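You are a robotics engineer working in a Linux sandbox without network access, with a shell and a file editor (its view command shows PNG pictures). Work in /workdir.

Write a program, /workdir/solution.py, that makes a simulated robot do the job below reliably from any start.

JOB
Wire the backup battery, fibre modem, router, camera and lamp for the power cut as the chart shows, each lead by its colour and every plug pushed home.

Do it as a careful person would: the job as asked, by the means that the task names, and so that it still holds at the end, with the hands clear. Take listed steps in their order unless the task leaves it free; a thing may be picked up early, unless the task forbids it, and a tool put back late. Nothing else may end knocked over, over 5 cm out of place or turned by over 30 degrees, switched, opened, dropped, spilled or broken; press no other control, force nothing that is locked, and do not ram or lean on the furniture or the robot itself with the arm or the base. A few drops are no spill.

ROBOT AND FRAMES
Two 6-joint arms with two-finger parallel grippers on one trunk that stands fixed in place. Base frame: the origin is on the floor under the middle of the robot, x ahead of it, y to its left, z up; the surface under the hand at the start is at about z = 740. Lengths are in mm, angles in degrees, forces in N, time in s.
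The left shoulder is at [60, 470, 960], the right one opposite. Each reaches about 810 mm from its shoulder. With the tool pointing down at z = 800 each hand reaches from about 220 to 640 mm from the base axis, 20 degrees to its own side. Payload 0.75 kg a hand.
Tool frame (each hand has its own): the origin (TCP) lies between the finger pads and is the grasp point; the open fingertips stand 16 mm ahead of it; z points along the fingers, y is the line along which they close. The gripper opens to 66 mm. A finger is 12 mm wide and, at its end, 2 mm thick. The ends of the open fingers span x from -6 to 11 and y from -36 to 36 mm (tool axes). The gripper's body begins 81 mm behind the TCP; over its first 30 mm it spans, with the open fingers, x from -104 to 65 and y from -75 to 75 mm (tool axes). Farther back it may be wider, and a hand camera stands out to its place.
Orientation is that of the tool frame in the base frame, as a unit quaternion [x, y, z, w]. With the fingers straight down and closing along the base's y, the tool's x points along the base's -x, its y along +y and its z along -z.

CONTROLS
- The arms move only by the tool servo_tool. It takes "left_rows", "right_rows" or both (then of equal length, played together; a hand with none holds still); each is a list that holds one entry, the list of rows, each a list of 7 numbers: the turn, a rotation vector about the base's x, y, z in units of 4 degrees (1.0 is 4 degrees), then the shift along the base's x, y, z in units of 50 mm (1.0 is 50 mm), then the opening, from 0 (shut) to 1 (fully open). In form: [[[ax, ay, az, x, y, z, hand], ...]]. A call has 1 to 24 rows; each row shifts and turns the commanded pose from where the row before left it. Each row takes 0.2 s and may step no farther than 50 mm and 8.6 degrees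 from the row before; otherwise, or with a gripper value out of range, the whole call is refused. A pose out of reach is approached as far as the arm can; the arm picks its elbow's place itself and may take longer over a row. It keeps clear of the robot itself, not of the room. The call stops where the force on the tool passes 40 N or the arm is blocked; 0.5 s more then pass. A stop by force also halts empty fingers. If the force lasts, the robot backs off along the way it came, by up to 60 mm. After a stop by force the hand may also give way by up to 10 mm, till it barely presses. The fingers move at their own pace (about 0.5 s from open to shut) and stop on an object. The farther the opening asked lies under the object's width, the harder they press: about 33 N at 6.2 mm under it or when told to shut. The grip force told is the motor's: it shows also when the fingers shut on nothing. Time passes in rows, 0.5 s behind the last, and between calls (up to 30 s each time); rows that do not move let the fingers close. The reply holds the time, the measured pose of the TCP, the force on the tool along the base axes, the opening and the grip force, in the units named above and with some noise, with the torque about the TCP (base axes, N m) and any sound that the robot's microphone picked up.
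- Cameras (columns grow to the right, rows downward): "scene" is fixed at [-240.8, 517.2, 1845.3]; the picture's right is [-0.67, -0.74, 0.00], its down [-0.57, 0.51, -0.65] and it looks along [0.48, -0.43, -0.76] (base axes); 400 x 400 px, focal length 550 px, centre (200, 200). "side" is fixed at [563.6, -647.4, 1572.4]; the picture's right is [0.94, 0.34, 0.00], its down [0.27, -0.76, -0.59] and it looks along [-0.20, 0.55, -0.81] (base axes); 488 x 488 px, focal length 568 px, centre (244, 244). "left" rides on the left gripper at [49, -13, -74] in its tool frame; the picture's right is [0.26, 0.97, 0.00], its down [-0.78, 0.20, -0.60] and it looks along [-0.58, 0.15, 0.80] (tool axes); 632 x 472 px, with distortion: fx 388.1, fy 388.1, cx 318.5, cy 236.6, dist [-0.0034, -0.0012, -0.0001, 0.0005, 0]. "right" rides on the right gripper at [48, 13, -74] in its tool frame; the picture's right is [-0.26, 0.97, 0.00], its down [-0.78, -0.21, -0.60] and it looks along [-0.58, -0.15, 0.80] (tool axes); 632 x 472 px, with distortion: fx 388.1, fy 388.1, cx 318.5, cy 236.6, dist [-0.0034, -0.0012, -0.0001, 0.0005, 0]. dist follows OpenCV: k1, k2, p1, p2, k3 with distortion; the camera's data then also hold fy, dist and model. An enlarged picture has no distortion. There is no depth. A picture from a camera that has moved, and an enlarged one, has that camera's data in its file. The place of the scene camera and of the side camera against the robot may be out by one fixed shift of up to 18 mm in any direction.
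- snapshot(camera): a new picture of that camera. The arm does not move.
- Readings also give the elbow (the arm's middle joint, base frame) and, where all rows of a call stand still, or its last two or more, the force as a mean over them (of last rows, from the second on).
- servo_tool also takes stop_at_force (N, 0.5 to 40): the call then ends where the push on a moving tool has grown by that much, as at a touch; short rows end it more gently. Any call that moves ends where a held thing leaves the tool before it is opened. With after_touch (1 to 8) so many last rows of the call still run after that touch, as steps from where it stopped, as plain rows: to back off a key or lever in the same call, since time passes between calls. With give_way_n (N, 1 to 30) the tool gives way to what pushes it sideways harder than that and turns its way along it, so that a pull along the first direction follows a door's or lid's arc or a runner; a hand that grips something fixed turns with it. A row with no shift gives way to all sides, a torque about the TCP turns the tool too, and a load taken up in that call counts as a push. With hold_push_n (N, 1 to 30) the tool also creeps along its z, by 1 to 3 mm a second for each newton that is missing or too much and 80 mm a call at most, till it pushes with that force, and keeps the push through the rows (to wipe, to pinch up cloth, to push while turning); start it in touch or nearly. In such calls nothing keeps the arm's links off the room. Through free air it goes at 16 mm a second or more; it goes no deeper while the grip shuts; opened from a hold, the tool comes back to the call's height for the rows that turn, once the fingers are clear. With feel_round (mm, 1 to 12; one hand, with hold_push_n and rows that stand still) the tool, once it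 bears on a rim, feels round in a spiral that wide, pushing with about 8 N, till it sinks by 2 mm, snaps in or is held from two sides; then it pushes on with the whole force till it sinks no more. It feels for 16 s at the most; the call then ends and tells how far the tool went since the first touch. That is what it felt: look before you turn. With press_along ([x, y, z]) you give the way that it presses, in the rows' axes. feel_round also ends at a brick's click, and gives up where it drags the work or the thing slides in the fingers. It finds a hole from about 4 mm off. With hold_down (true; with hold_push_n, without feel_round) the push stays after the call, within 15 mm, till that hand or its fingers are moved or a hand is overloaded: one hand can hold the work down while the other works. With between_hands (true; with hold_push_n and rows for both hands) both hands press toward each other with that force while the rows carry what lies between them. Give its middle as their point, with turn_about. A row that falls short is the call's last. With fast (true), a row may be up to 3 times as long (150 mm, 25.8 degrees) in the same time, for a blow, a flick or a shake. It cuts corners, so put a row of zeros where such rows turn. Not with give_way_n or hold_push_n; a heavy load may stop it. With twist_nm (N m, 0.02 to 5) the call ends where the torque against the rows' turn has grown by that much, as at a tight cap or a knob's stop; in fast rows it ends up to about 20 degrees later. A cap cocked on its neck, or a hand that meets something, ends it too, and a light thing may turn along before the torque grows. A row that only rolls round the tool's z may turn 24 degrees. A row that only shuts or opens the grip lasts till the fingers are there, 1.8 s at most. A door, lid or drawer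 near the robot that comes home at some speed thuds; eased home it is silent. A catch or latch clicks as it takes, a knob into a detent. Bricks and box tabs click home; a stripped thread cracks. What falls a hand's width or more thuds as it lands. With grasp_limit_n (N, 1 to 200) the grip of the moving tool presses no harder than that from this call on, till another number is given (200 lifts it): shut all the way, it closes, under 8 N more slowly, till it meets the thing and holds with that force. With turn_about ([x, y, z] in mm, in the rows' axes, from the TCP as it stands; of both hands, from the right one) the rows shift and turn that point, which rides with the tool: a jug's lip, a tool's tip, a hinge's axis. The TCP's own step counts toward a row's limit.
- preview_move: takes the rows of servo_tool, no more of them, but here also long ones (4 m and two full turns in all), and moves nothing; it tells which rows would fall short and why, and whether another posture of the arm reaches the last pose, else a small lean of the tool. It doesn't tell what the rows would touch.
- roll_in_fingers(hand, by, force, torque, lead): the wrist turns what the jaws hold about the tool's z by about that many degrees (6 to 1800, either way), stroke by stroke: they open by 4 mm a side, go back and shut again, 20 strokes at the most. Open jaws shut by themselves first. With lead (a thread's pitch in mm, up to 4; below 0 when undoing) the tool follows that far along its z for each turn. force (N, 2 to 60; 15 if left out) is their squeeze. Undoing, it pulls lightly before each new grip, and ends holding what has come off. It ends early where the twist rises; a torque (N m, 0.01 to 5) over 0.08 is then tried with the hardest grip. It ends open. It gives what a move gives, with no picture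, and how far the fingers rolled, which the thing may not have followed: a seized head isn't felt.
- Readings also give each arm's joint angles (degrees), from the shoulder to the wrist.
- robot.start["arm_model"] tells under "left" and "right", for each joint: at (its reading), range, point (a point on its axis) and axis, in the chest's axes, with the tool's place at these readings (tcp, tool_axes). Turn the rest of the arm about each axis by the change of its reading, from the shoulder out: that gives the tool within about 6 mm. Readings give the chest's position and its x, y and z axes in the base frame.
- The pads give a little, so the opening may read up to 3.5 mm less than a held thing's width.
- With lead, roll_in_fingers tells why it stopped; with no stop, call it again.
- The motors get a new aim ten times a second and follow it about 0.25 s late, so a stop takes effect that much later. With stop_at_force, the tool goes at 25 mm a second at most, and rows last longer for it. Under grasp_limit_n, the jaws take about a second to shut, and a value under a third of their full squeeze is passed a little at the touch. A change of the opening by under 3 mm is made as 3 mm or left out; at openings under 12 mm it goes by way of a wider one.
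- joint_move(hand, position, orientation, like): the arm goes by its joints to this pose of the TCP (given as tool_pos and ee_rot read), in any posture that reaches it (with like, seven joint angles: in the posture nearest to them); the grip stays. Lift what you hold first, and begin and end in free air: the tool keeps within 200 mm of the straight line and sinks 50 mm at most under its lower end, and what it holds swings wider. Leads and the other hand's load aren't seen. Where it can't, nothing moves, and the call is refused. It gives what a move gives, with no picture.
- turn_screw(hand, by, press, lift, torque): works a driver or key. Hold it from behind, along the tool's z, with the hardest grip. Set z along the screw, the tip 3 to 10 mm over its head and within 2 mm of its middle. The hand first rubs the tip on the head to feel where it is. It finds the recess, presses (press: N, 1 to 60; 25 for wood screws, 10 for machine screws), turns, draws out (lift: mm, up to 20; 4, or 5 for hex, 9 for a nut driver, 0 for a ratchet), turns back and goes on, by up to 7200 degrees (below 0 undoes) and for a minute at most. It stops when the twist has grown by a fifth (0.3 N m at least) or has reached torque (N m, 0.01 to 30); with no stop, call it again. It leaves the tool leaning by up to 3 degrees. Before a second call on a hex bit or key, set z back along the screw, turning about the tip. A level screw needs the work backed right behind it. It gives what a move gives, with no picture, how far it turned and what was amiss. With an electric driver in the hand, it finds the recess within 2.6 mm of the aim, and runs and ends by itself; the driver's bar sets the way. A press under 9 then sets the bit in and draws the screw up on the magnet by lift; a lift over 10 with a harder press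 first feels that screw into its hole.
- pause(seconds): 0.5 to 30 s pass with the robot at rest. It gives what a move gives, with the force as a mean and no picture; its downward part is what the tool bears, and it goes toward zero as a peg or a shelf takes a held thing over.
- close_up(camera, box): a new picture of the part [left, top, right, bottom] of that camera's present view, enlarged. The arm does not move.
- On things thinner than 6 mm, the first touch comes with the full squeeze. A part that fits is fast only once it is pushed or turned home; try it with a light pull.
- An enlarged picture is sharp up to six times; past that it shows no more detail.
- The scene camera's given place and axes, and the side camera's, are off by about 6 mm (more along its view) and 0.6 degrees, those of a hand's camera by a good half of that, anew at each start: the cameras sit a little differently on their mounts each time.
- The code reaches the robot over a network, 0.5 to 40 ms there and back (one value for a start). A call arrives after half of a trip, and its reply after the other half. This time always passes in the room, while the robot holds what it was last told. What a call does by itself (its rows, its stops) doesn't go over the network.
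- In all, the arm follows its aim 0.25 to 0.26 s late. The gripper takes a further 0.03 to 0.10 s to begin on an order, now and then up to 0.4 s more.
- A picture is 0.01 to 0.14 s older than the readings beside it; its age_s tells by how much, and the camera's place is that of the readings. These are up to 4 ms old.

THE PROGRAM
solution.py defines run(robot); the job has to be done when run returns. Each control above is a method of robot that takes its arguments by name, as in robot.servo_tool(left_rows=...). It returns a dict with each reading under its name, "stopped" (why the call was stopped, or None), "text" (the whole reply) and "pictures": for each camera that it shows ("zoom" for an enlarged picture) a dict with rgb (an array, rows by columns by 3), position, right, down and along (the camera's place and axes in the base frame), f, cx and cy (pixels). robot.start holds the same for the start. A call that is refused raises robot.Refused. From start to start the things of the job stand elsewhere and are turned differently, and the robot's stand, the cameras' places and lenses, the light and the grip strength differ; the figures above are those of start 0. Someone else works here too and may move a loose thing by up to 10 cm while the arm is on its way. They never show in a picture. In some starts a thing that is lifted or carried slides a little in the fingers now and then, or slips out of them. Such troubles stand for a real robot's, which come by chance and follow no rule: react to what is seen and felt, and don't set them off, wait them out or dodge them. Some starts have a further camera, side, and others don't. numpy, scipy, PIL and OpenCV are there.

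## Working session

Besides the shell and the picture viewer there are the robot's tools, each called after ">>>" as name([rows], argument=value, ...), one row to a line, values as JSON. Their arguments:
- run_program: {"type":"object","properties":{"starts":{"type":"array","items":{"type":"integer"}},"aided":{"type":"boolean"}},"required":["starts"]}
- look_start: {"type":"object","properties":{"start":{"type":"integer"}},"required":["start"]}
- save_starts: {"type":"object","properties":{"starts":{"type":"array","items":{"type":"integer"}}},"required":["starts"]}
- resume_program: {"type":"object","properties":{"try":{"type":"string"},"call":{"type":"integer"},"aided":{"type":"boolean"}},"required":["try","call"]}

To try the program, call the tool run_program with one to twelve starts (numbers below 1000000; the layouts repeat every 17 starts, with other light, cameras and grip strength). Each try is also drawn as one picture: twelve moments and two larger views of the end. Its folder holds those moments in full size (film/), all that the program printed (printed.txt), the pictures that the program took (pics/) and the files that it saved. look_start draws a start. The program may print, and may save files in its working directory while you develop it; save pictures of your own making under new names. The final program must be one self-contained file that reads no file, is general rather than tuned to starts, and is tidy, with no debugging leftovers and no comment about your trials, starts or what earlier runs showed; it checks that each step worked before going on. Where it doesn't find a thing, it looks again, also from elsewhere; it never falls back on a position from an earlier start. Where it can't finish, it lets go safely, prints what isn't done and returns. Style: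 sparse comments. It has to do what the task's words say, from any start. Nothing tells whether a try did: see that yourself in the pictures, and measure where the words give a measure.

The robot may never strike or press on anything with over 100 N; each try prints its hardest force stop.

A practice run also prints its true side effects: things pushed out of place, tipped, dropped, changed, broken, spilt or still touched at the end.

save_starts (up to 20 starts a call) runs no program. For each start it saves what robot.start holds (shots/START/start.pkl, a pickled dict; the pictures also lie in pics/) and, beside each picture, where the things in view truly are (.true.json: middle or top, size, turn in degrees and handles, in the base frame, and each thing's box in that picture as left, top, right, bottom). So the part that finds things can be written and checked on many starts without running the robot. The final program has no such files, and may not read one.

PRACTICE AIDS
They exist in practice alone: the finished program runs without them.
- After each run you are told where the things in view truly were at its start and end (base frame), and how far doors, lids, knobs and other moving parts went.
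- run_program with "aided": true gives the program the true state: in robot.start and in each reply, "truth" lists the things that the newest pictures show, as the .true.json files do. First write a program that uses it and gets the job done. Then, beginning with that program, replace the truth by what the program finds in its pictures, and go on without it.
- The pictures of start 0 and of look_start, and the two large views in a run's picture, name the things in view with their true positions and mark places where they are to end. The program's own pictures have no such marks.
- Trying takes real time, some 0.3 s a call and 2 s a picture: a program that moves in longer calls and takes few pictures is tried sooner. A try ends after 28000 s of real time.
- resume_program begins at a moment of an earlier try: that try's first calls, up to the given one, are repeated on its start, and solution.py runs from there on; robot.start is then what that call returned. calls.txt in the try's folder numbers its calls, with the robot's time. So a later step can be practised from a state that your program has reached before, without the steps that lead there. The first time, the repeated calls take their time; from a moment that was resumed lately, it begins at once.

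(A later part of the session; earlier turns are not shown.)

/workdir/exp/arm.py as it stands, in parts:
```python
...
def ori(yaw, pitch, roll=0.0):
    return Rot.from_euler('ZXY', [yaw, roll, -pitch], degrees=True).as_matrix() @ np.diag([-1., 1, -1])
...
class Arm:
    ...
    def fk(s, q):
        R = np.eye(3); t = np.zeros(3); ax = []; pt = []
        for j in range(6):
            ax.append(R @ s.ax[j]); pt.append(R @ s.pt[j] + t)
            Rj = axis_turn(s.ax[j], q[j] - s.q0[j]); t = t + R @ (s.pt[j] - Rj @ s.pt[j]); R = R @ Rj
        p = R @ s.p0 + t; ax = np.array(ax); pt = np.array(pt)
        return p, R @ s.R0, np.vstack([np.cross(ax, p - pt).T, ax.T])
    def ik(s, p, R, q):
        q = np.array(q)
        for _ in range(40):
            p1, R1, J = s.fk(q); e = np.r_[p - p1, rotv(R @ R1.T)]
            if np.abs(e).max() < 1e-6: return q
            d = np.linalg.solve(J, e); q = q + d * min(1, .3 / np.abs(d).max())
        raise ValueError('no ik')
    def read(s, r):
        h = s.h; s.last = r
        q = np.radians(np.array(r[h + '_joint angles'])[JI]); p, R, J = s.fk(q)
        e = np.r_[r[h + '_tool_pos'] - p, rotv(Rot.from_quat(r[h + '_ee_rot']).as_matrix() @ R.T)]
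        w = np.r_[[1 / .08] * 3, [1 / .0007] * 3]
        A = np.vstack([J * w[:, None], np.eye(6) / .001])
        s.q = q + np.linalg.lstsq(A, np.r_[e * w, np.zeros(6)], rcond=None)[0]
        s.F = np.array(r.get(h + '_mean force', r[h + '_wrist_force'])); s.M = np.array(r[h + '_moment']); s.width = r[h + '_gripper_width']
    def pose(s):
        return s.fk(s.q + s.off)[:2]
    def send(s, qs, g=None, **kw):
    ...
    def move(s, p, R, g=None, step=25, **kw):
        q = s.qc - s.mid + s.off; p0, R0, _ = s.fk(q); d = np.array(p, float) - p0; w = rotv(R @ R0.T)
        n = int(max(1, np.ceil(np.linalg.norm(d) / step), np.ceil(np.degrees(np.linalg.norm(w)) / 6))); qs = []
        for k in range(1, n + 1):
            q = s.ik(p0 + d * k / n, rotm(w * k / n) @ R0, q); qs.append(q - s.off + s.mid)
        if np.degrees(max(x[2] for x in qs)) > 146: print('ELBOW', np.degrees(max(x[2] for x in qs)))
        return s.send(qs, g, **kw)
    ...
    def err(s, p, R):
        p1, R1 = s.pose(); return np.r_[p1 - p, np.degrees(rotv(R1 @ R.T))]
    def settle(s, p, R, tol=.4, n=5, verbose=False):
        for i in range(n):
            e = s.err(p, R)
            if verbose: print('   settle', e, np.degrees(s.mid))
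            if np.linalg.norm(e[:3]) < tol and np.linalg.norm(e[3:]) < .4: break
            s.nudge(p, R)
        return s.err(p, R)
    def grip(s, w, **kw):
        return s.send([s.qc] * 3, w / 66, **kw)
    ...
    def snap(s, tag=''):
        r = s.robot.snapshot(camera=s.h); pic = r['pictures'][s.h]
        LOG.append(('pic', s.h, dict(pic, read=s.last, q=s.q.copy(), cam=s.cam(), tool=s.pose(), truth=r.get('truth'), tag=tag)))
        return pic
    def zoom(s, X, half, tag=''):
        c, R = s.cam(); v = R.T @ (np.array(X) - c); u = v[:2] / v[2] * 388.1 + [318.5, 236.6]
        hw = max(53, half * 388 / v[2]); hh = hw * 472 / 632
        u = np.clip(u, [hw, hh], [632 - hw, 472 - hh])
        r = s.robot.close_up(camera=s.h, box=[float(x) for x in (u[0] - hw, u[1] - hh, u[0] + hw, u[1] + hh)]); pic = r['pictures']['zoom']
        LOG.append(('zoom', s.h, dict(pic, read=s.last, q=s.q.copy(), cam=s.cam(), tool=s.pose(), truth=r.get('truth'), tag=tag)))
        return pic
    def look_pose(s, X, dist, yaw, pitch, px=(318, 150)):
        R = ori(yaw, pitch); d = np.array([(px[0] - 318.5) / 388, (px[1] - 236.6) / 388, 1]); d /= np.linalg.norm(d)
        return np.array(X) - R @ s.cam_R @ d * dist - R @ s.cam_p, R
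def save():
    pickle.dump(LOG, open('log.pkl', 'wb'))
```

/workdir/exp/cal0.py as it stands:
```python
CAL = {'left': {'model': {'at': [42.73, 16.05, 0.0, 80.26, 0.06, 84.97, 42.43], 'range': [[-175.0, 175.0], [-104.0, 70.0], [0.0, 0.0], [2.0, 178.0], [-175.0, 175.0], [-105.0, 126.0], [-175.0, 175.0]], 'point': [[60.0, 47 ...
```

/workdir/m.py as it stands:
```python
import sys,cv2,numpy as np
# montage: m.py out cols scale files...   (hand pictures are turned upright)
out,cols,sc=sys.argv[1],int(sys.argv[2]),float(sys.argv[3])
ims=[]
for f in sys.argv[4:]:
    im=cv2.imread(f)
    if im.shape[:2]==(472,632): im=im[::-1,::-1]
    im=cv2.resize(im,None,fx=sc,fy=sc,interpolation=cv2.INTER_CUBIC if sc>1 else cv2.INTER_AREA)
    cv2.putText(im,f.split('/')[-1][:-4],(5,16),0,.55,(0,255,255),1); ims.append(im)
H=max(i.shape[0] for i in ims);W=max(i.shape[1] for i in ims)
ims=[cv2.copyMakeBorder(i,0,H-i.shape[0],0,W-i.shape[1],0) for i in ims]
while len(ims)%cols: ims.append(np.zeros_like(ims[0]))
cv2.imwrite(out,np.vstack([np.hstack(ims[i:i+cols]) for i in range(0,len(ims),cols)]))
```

View /workdir/v/a.png

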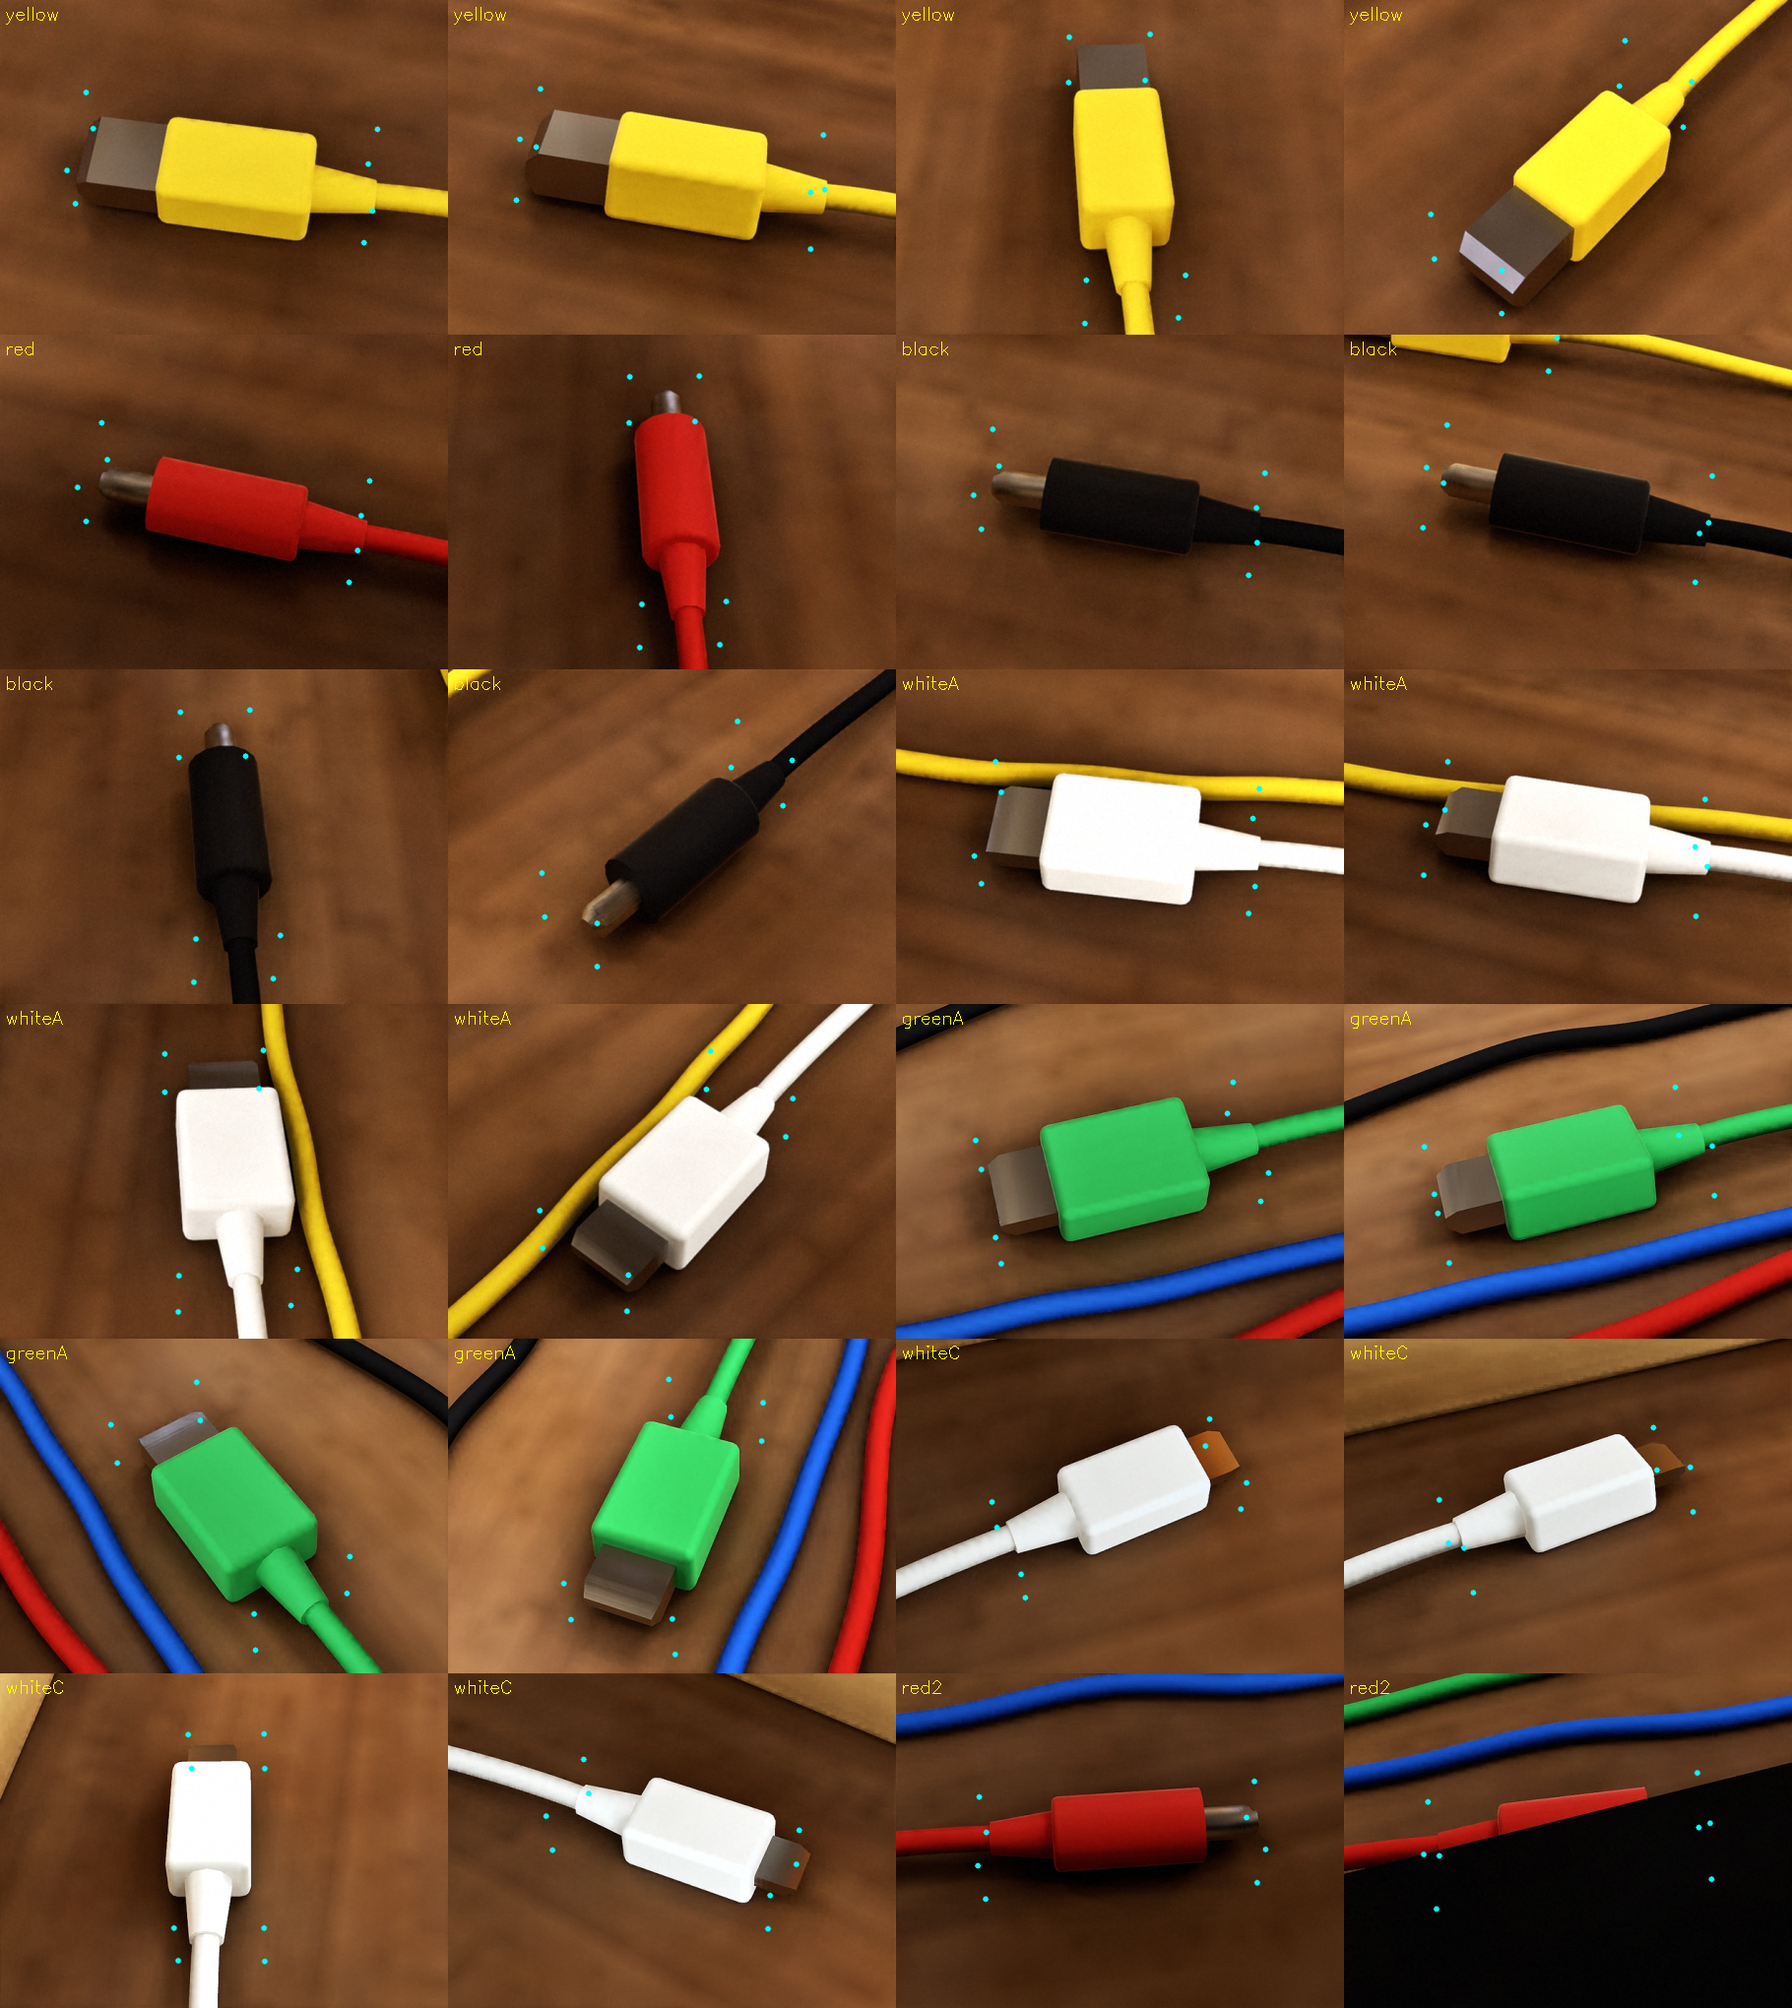

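```bash
cd /workdir; cat > fv.py <<'E'
import pickle,numpy as np,cv2
L=pickle.load(open('runs/004_start0/log.pkl','rb'))
ims=[]
for k,h,p in L:
    if k=='pic' and p['tag']=='fingers':
        c,R=p['cam'];t,Rt=p['tool'];w=p['read'][h+'_gripper_width']
        im=(255*(p['rgb'][...,::-1]/255.)**.55).astype(np.uint8);im=cv2.resize(im,None,fx=2,fy=2,interpolation=cv2.INTER_CUBIC)
        for sy in(-1,1):
            for x,z,col in((-6,16,(0,255,0)),(0,16,(255,255,0)),(6,16,(0,255,255)),(11,16,(0,0,255)),(0,0,(255,0,255))):
                v=R.T@(t+Rt@[x,sy*w/2,z]-c);cv2.circle(im,(int(2*(v[0]/v[2]*p['f']+p['cx'])),int(2*(v[1]/v[2]*p['f']+p['cy']))),3,col,-1)
        ims.append(im[::-1,::-1][200:800,200:1100])
cv2.imwrite('v/a.png',np.vstack([np.hstack(ims[i:i+2]) for i in range(0,len(ims),2)]))
E
python3 fv.py
```

```text
(no output)
```

View /workdir/v/a.png

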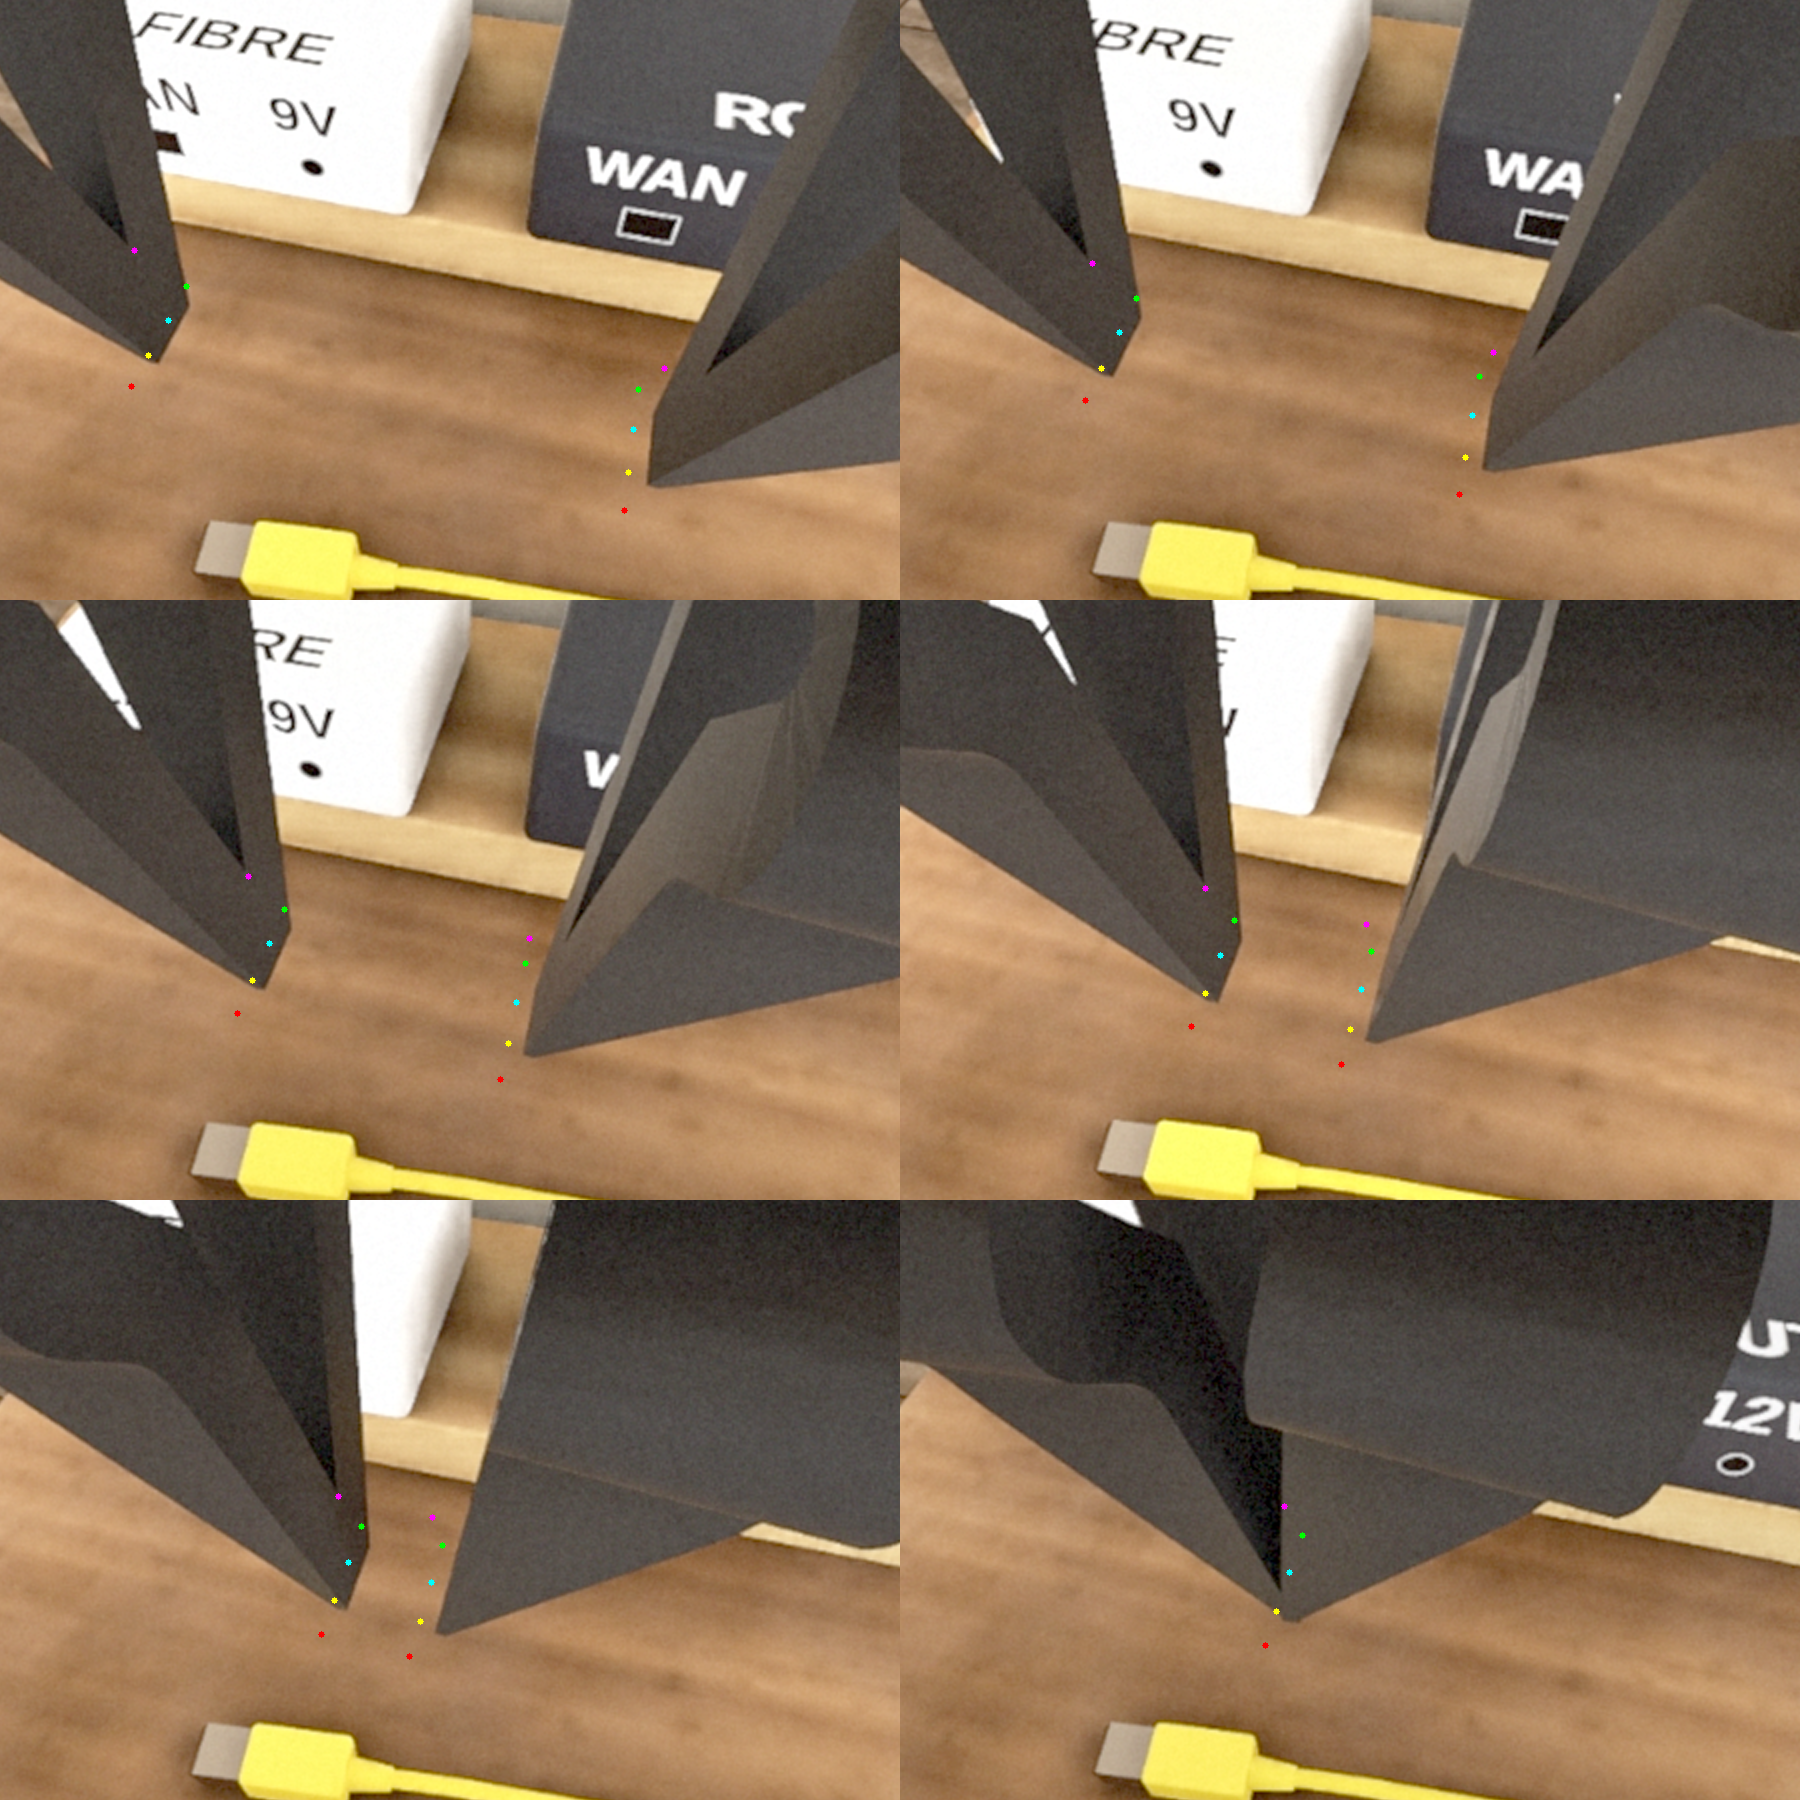

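```bash
cd /workdir; cat > exp/e5.py <<'E'
def run(robot):
    L, Rr = Arm(robot, 'left', CAL['left']), Arm(robot, 'right', CAL['right'])
    try:
        a = L; pit = 25
        S = np.array([488.7, 297.6, 780.1])
        p, R = Rr.look_pose(S - [15, 0, 0], 400, 75, 25, (318, 200)); print(p)
        Rr.move([330, -330, 980], ori(0, 0))
        yaw = 97; d = np.array([np.cos(np.radians(yaw)), np.sin(np.radians(yaw)), 0])
        front = np.array([397, 228, 746.]) + d * (23.5 - 14)
        R0 = ori(yaw, pit); g = front - d * 15 + [0, 0, -6 + 17.2 + 1] + R0[:, 1] * 1.7
        a.move(g + [0, 0, 60], R0, g=30 / 66); a.snap()
        a.move(g + [0, 0, 12], R0); print(a.settle(g + [0, 0, 12], R0, .7)); a.snap()
        print(a.settle(g, R0, .7, verbose=True)); a.snap(); print(a.F)
        a.grip(0); print(a.width, a.last['left_grasp_force'], a.err(g, R0)); a.snap()
        pt, Rt = a.pose(); tip = Rt.T @ (front + d * 14 - pt); tip[1] = -1.7; ax = Rt.T @ d; print('tip', tip, ax)
        a.move(g + [0, 0, 40], R0); a.snap()
        R1 = ori(.24, pit); h = S - R1 @ tip
        a.move(h - [30, 0, -5], R1); print(a.settle(h - [30, 0, 0], R1, .7)); a.snap()
        Rr.move(p, R); Rr.snap(); Rr.zoom(S - [25, 0, 0], 45)
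        a.move(h - [6, 0, 0], R1); print(a.settle(h - [6, 0, 0], R1, .7)); a.snap(); Rr.zoom(S - [25, 0, 0], 45)
        a.zoom(S - [15, 0, 0], 20)
        for k in range(14):
            pc, Rc, _ = a.fk(a.qc); a.send([a.ik(pc + [1.5 * i, 0, 0], Rc, a.qc) for i in (1, 2, 2)])
            print(k, a.err(h, R1), a.F, a.M, a.width)
            if k % 2: Rr.zoom(S - [25, 0, 0], 45)
        a.snap()
    finally:
        save()
E
cat exp/arm.py exp/cal0.py exp/e5.py > solution.py
```

```text
(no output)
```

>>> run_program(starts=[0], aided=true)

```text
start 0: the program ran to its end; ended at 54 s after 59 calls; force stops 1, the hardest at 40 N; side effects: wj yellow lead a is still touched; picture: runs/006_start0/film.png
truly, at the start (base frame, mm): yellow lead middle [422.0, 44.0, 743.0]; yellow plug middle [397.0, 228.0, 746.0], turned 7.0 degrees; yellow plug middle [463.0, -135.0, 746.0], turned -160.0 degrees; white lead middle [426.0, -112.0, 743.0]; white plug middle [401.0, 89.0, 745.0], turned 8.0 degrees; white plug middle [454.0, -309.0, 744.0], turned -171.0 degrees; black lead middle [361.0, -13.0, 743.0]; black plug middle [346.0, 189.0, 746.0], turned 4.0 degrees; black plug middle [372.0, -216.0, 746.0], turned -176.0 degrees; green lead middle [321.0, -222.0, 743.0]; green plug middle [322.0, 4.0, 745.0], turned 0.0 degrees; green plug middle [318.0, -447.0, 744.0], turned 180.0 degrees; red lead middle [286.0, 9.0, 743.0]; red plug middle [280.0, 257.0, 746.0], turned 1.0 degrees; red plug middle [269.0, -238.0, 746.0], turned 169.0 degrees; blue lead middle [299.0, -136.0, 743.0]
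truly, at the end (base frame, mm): yellow lead middle [398.0, 173.0, 752.0]; yellow plug middle [476.0, 298.0, 779.0], turned -89.0 degrees; yellow plug middle [426.0, -1.0, 746.0], turned -155.0 degrees; white lead middle [426.0, -112.0, 743.0]; white plug middle [401.0, 89.0, 745.0], turned 8.0 degrees; white plug middle [454.0, -309.0, 744.0], turned -171.0 degrees; black lead middle [361.0, -13.0, 743.0]; black plug middle [346.0, 189.0, 746.0], turned 4.0 degrees; black plug middle [372.0, -216.0, 746.0], turned -176.0 degrees; green lead middle [321.0, -222.0, 743.0]; green plug middle [322.0, 4.0, 745.0], turned 0.0 degrees; green plug middle [318.0, -447.0, 744.0], turned 180.0 degrees; red lead middle [286.0, 9.0, 743.0]; red plug middle [280.0, 257.0, 746.0], turned 1.0 degrees; red plug middle [269.0, -238.0, 746.0], turned 169.0 degrees; blue lead middle [299.0, -136.0, 743.0]
.83  56.81 964.8 ]
[ 0.26  0.86  0.97  0.18 -0.   -0.05]
   settle [ 0.26  0.86 12.97  0.18 -0.   -0.05] [-0.46 -0.43  0.11  1.13 -1.57 -0.21]
   settle [ 0.64 -0.22  2.56 -0.21 -0.32  0.35] [-0.46  0.01  0.11  1.13 -1.56 -0.54]
   settle [ 0.21 -1.39  0.05 -0.27 -0.3  -0.06] [-0.55  0.11  0.11  1.13 -1.56 -0.54]
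   settle [-0.08 -0.88 -0.81  0.06  0.08 -0.1 ] [-0.55 -0.12  0.07  1.13 -1.49 -0.63]
   settle [-0.09  0.09 -0.64 -0.04  0.01 -0.24] [-0.63 -0.08 -0.1   1.13 -1.27 -0.63]
[-0.09  0.09 -0.64 -0.04  0.01 -0.24]
[ 6.4 -8.2 -2.9]
12.9 32.8 [-0.88  0.97 -0.42  0.16  0.19 -0.19]
tip [-20.27  -1.7   22.54] [-0.9   0.    0.43]
[ 0.38 -0.11 -0.18 -0.15  0.24 -0.14]
[ 0.95 -1.36  1.46 -0.11 -0.2  -0.37]
0 [-2.97 -0.28  1.07 -0.39 -0.15  0.06] [-5.9  2.1  2. ] [-0.03 -0.02  0.05] 12.9
1 [-0.89  0.02 -0.36 -0.31  0.09  0.18] [-7.   3.2  2. ] [-0.1  -0.08  0.04] 12.9
2 [ 1.08  0.03 -0.66 -0.25  0.14  0.32] [-11.1   3.8   5.9] [-0.09 -0.12  0.04] 12.9
3 [ 3.51  0.29 -0.37 -0.19  0.25  0.23] [-11.5   4.7   5.1] [-0.04 -0.12  0.06] 12.9
4 [ 5.26  0.04 -0.5  -0.02  0.42  0.38] [-17.6   6.    9.5] [-0.15 -0.22  0.1 ] 12.9
5 [ 5.56  0.03 -0.78  0.14  0.76  0.41] [-20.4   7.   11. ] [-0.11 -0.24  0.1 ] 12.9
6 [ 6.86  0.15 -1.86  0.31  0.96  0.43] [-25.    8.   14.6] [-0.18 -0.2   0.05] 12.9
7 [ 7.22  0.17 -2.38  0.52  1.36  0.47] [-29.6  10.2  17. ] [-0.17 -0.15  0.06] 12.9
8 [ 7.41  0.12 -2.68  0.58  1.63  0.41] [-30.8  10.4  17.9] [-0.21 -0.08  0.1 ] 12.9
  NOTE 49.7 stopped in row 2 (left hand): the force on the tool passed its limit at 40 N (the readings are from after the stop); the commanded pose is now the measured one ['stops so far: 1, the hardest at 40 N', 'stopped in row 2 (left hand): the force on the tool passed its limit at 40 N (the readings are from after the stop); the commanded pose is now the measured one']
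9 [ 7.12 -0.02 -2.45  0.86  1.75  0.56] [-0.5 -0.1  2.5] [-0.24  0.09 -0.09] 12.9
  NOTE 50.9 None ['stops so far: 1, the hardest at 40 N']
10 [ 7.05 -0.04 -2.34  0.84  1.92  0.67] [-7.   3.6  2.2] [-0.26  0.04 -0.01] 12.9
  NOTE 52.0 None ['stops so far: 1, the hardest at 40 N']
11 [ 7.19 -0.11 -2.36  1.03  2.28  0.72] [-13.3   3.7   4.1] [-0.22 -0.01  0.02] 12.9
  NOTE 53.1 None ['stops so far: 1, the hardest at 40 N']
12 [ 7.44 -0.01 -2.35  1.11  2.4   0.71] [-18.    5.6   9.8] [-0.26 -0.08  0.06] 12.9
  NOTE 54.3 None ['stops so far: 1, the hardest at 40 N']
13 [ 7.76  0.01 -2.54  1.26  2.89  0.77] [-24.    5.7  16.7] [0.1  0.15 0.27] 12.9
```

```bash
cd /workdir; cat runs/006_start0/printed.txt | sed 's/  */ /g' | cut -c1-250; P=runs/006_start0/pics; python3 m.py v/a.png 4 0.75 $(ls $P/*.png | grep -v /000)
```

```text
[363.83 56.81 964.8 ]
[ 0.26 0.86 0.97 0.18 -0. -0.05]
 settle [ 0.26 0.86 12.97 0.18 -0. -0.05] [-0.46 -0.43 0.11 1.13 -1.57 -0.21]
 settle [ 0.64 -0.22 2.56 -0.21 -0.32 0.35] [-0.46 0.01 0.11 1.13 -1.56 -0.54]
 settle [ 0.21 -1.39 0.05 -0.27 -0.3 -0.06] [-0.55 0.11 0.11 1.13 -1.56 -0.54]
 settle [-0.08 -0.88 -0.81 0.06 0.08 -0.1 ] [-0.55 -0.12 0.07 1.13 -1.49 -0.63]
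 settle [-0.09 0.09 -0.64 -0.04 0.01 -0.24] [-0.63 -0.08 -0.1 1.13 -1.27 -0.63]
[-0.09 0.09 -0.64 -0.04 0.01 -0.24]
[ 6.4 -8.2 -2.9]
12.9 32.8 [-0.88 0.97 -0.42 0.16 0.19 -0.19]
tip [-20.27 -1.7 22.54] [-0.9 0. 0.43]
[ 0.38 -0.11 -0.18 -0.15 0.24 -0.14]
[ 0.95 -1.36 1.46 -0.11 -0.2 -0.37]
0 [-2.97 -0.28 1.07 -0.39 -0.15 0.06] [-5.9 2.1 2. ] [-0.03 -0.02 0.05] 12.9
1 [-0.89 0.02 -0.36 -0.31 0.09 0.18] [-7. 3.2 2. ] [-0.1 -0.08 0.04] 12.9
2 [ 1.08 0.03 -0.66 -0.25 0.14 0.32] [-11.1 3.8 5.9] [-0.09 -0.12 0.04] 12.9
3 [ 3.51 0.29 -0.37 -0.19 0.25 0.23] [-11.5 4.7 5.1] [-0.04 -0.12 0.06] 12.9
4 [ 5.26 0.04 -0.5 -0.02 0.42 0.38] [-17.6 6. 9.5] [-0.15 -0.22 0.1 ] 12.9
5 [ 5.56 0.03 -0.78 0.14 0.76 0.41] [-20.4 7. 11. ] [-0.11 -0.24 0.1 ] 12.9
6 [ 6.86 0.15 -1.86 0.31 0.96 0.43] [-25. 8. 14.6] [-0.18 -0.2 0.05] 12.9
7 [ 7.22 0.17 -2.38 0.52 1.36 0.47] [-29.6 10.2 17. ] [-0.17 -0.15 0.06] 12.9
8 [ 7.41 0.12 -2.68 0.58 1.63 0.41] [-30.8 10.4 17.9] [-0.21 -0.08 0.1 ] 12.9
 NOTE 49.7 stopped in row 2 (left hand): the force on the tool passed its limit at 40 N (the readings are from after the stop); the commanded pose is now the measured one ['stops so far: 1, the hardest at 40 N', 'stopped in row 2 (left hand): the for
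9 [ 7.12 -0.02 -2.45 0.86 1.75 0.56] [-0.5 -0.1 2.5] [-0.24 0.09 -0.09] 12.9
 NOTE 50.9 None ['stops so far: 1, the hardest at 40 N']
10 [ 7.05 -0.04 -2.34 0.84 1.92 0.67] [-7. 3.6 2.2] [-0.26 0.04 -0.01] 12.9
 NOTE 52.0 None ['stops so far: 1, the hardest at 40 N']
11 [ 7.19 -0.11 -2.36 1.03 2.28 0.72] [-13.3 3.7 4.1] [-0.22 -0.01 0.02] 12.9
 NOTE 53.1 None ['stops so far: 1, the hardest at 40 N']
12 [ 7.44 -0.01 -2.35 1.11 2.4 0.71] [-18. 5.6 9.8] [-0.26 -0.08 0.06] 12.9
 NOTE 54.3 None ['stops so far: 1, the hardest at 40 N']
13 [ 7.76 0.01 -2.54 1.26 2.89 0.77] [-24. 5.7 16.7] [0.1 0.15 0.27] 12.9
```

View /workdir/v/a.png

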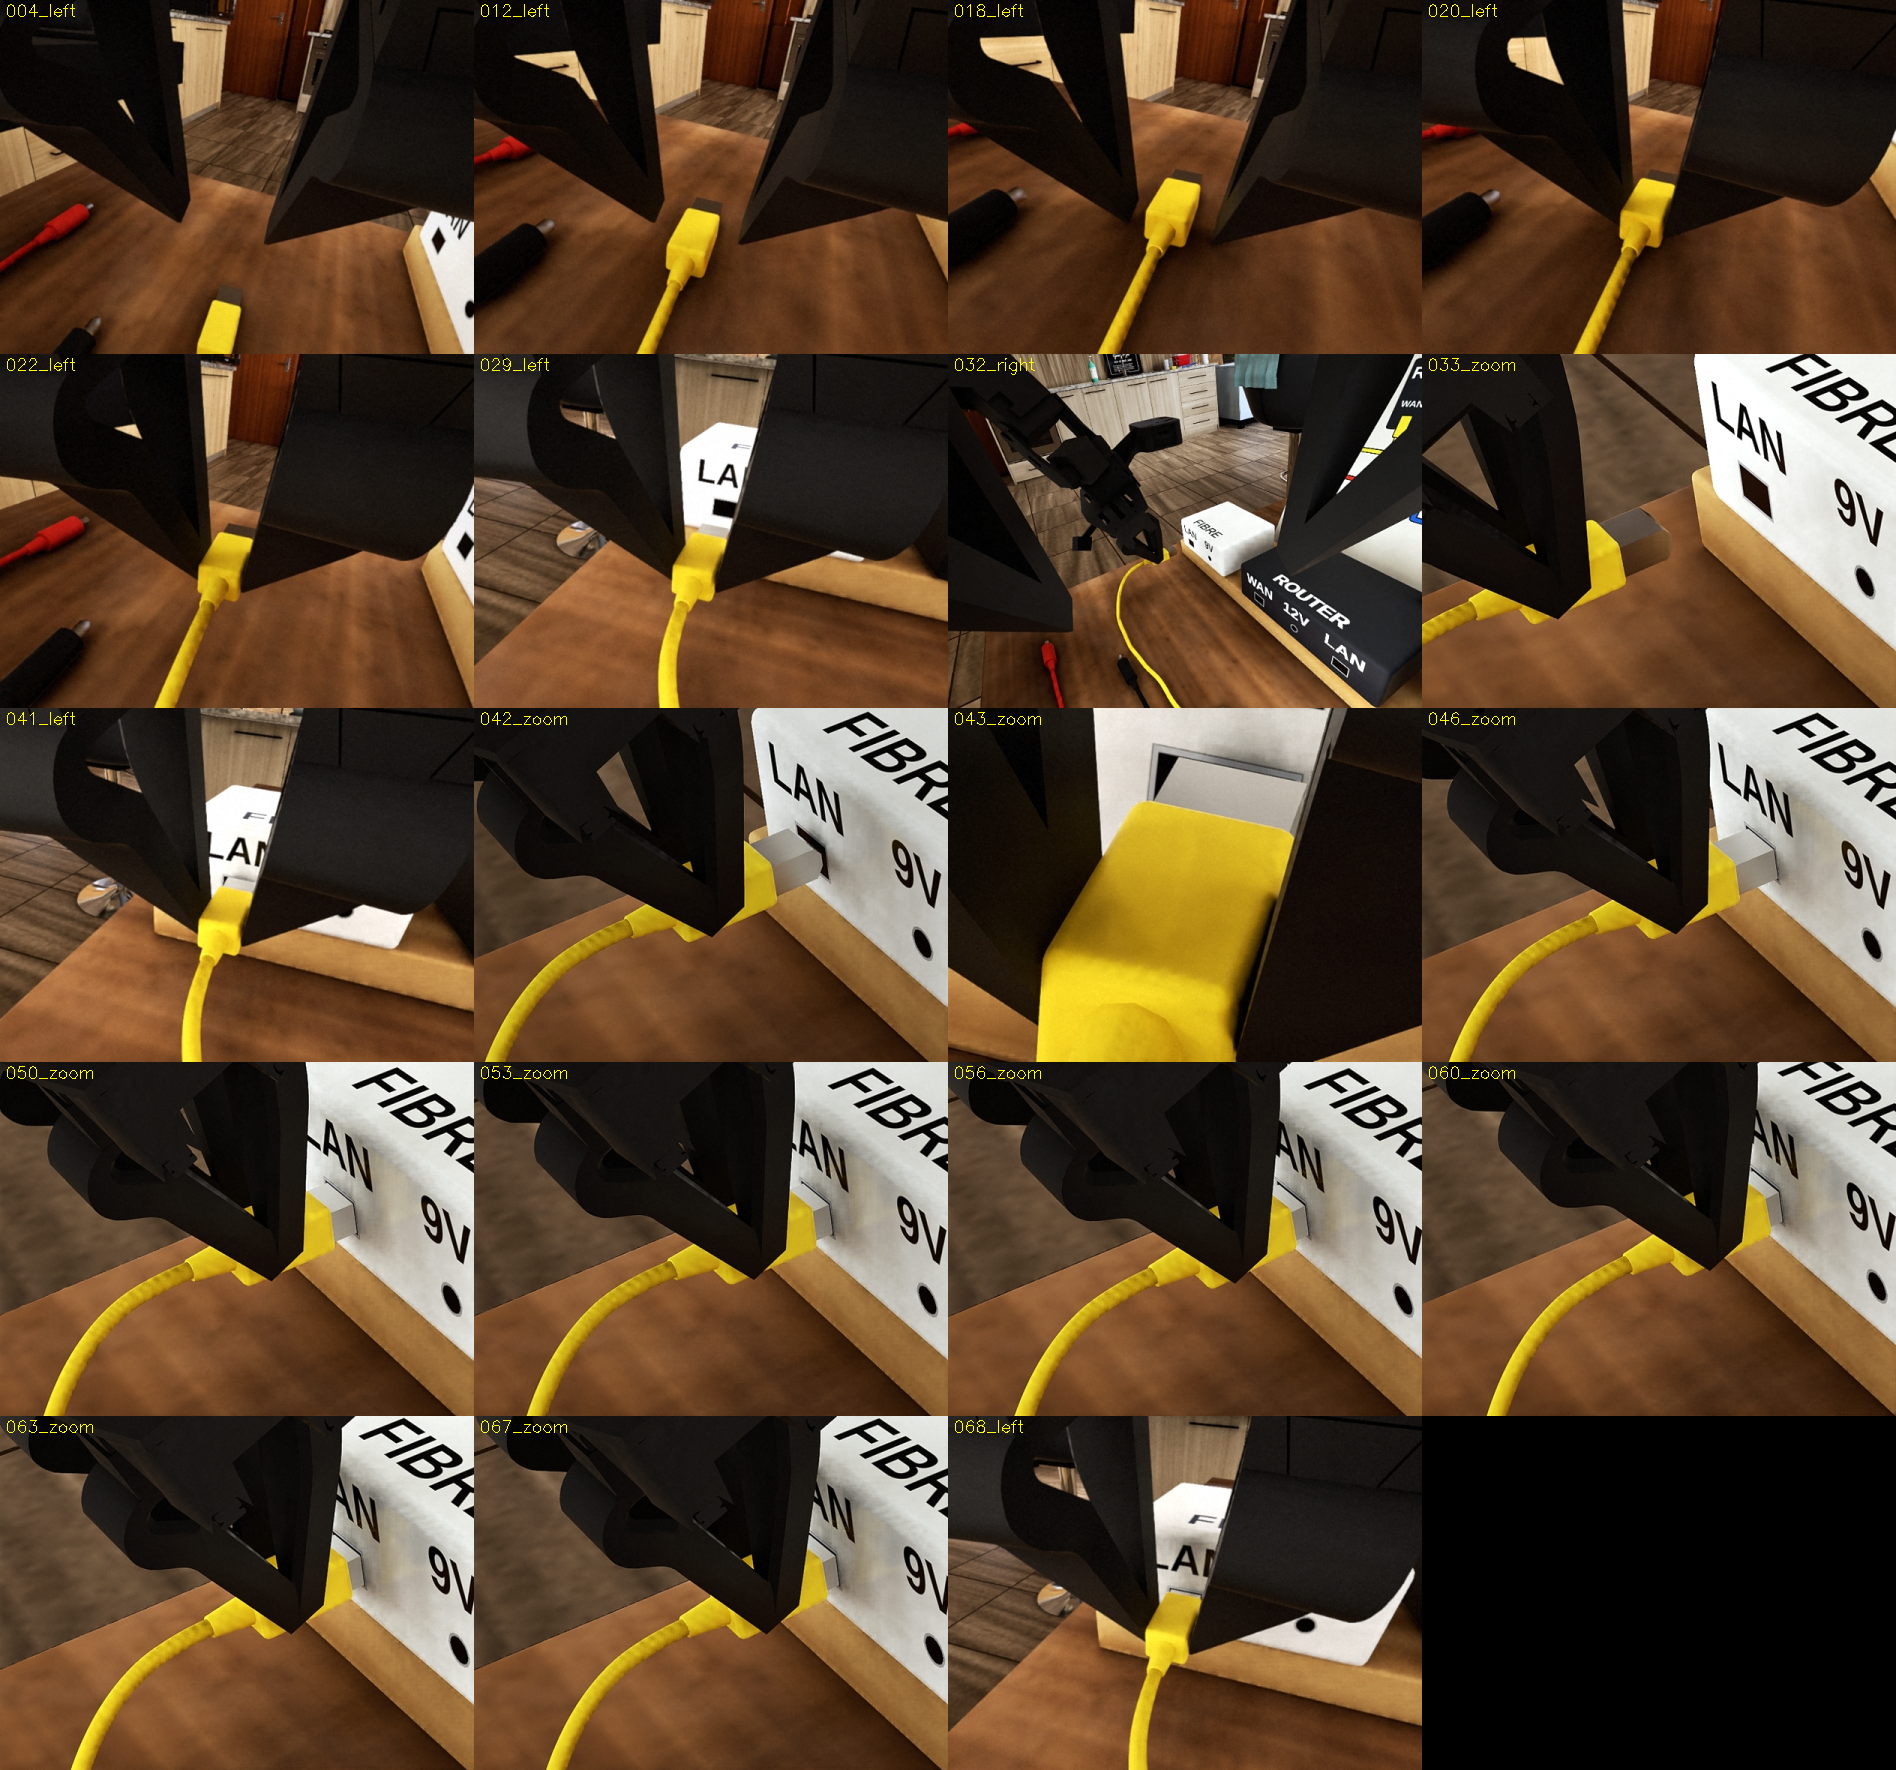

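```bash
cd /workdir; cat > an3.py <<'E'
import pickle,numpy as np,sys
exec(open('exp/arm.py').read());exec(open('exp/cal0.py').read())
class Rb: start=pickle.load(open('shots/0/start.pkl','rb'))
a=Arm(Rb,'left',CAL['left'])
L=pickle.load(open('runs/006_start0/log.pkl','rb'))
M=[r for k,h,r in L if k=='move' and h=='left'][-15:-5]
D=[];T=[]
for r in M:
    a.read(r);J=a.fk(a.q)[2].copy();J[:3]/=1000;tau=J.T@np.r_[a.F,a.M];D.append(r['qc']-a.q);T.append(tau);print(np.degrees(D[-1]),tau,np.degrees(a.q))
D=np.array(D);T=np.array(T)
print([np.polyfit(D[1:,j],T[1:,j],1)[0].round(1) for j in range(6)])
L=pickle.load(open('runs/005_start0/log.pkl','rb'))
M=[r for k,h,r in L if k=='move' and h=='left']
D=[];T=[]
for r in M:
    a.read(r);J=a.fk(a.q)[2].copy();J[:3]/=1000;tau=J.T@np.r_[a.F,a.M];D.append(r['qc']-a.q);T.append(tau)
D=np.array(D);T=np.array(T)
A=np.linalg.lstsq(np.c_[D,np.ones(len(D))],T,rcond=None)[0];print(A.T);print((np.c_[D,np.ones(len(D))]@A-T).std(0))
print(np.degrees(np.percentile(D,[2,50,98],axis=0)))
E
python3 an3.py
```

```text
[-0.22  1.34 -1.48  0.07  0.52  0.25] [-0.4  -0.94  0.58 -0.07  0.6  -0.06] [ 28.96  23.08 119.21 -38.08  18.56  64.03]
[-0.08  1.45 -1.8   0.15  0.78 -0.25] [0.14 0.12 2.03 0.24 0.76 0.06] [ 28.6   23.29 118.91 -37.48  18.46  63.62]
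[-0.11  1.29 -1.84  0.01  0.71 -0.25] [-0.11  0.29  2.57  0.27  0.97  0.08] [ 28.4   23.76 118.32 -36.67  18.69  62.73]
[-0.22  1.33 -1.98  0.27  0.62 -0.72] [ 0.35 -0.79  3.14  0.36  1.27  0.07] [ 28.29  24.05 117.84 -36.27  18.94  62.31]
[-0.2   1.44 -2.06 -0.04  0.55 -0.29] [ 0.02 -0.3   3.68  0.35  1.56  0.07] [ 28.05  24.26 117.28 -35.3   19.19  61.01]
[-0.39  1.48 -2.1  -0.02  0.21 -0.54] [ 0.51 -1.39  4.86  0.58  2.05  0.15] [ 28.03  24.54 116.69 -34.68  19.71  60.4 ]
[-0.57  1.66 -2.4  -0.33 -0.07 -0.41] [ 0.58 -1.56  5.69  0.63  2.48  0.14] [ 28.    24.69 116.34 -33.74  20.17  59.42]
[-0.7   1.63 -2.59 -0.16 -0.18 -0.66] [ 1.01 -2.37  6.64  0.77  2.92  0.12] [ 27.92  25.05 115.88 -33.28  20.48  58.84]
[-0.88  1.75 -2.82 -0.49 -0.54 -0.49] [ 0.89 -2.52  8.18  0.9   3.75  0.13] [ 27.9   25.26 115.46 -32.35  21.03  57.85]
[-1.03  1.97 -3.23 -0.64 -0.6  -0.45] [ 0.98 -2.67  8.47  1.    3.93  0.18] [ 27.84  25.37 115.22 -31.6   21.3   56.99]
[np.float64(-64.0), np.float64(-260.3), np.float64(-271.7), np.float64(-48.4), np.float64(-124.2), np.float64(-4.6)]
[[ -42.67  -24.96   26.07  -17.58   28.36    1.95    0.6 ]
 [ -19.35 -102.99  -93.4   -56.75  -27.82  -24.88   -0.04]
 [-147.76   54.09 -212.55  -72.81  -84.29  -29.18   -3.25]
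 [ -30.21   -1.72  -25.61  -27.83   -3.73  -13.84   -0.26]
 [ -59.87   59.82  -89.45  -13.44  -43.05   -5.63   -1.77]
 [  -3.44   -2.09   -3.56  -14.53    1.04  -10.44    0.02]]
[0.23 0.31 0.65 0.09 0.31 0.04]
[[-0.3  -0.16 -1.4  -0.62 -0.01 -0.72]
 [-0.06  0.47 -0.99  0.41  0.34 -0.1 ]
 [ 0.33  1.11 -0.49  0.96  0.81  1.19]]
```

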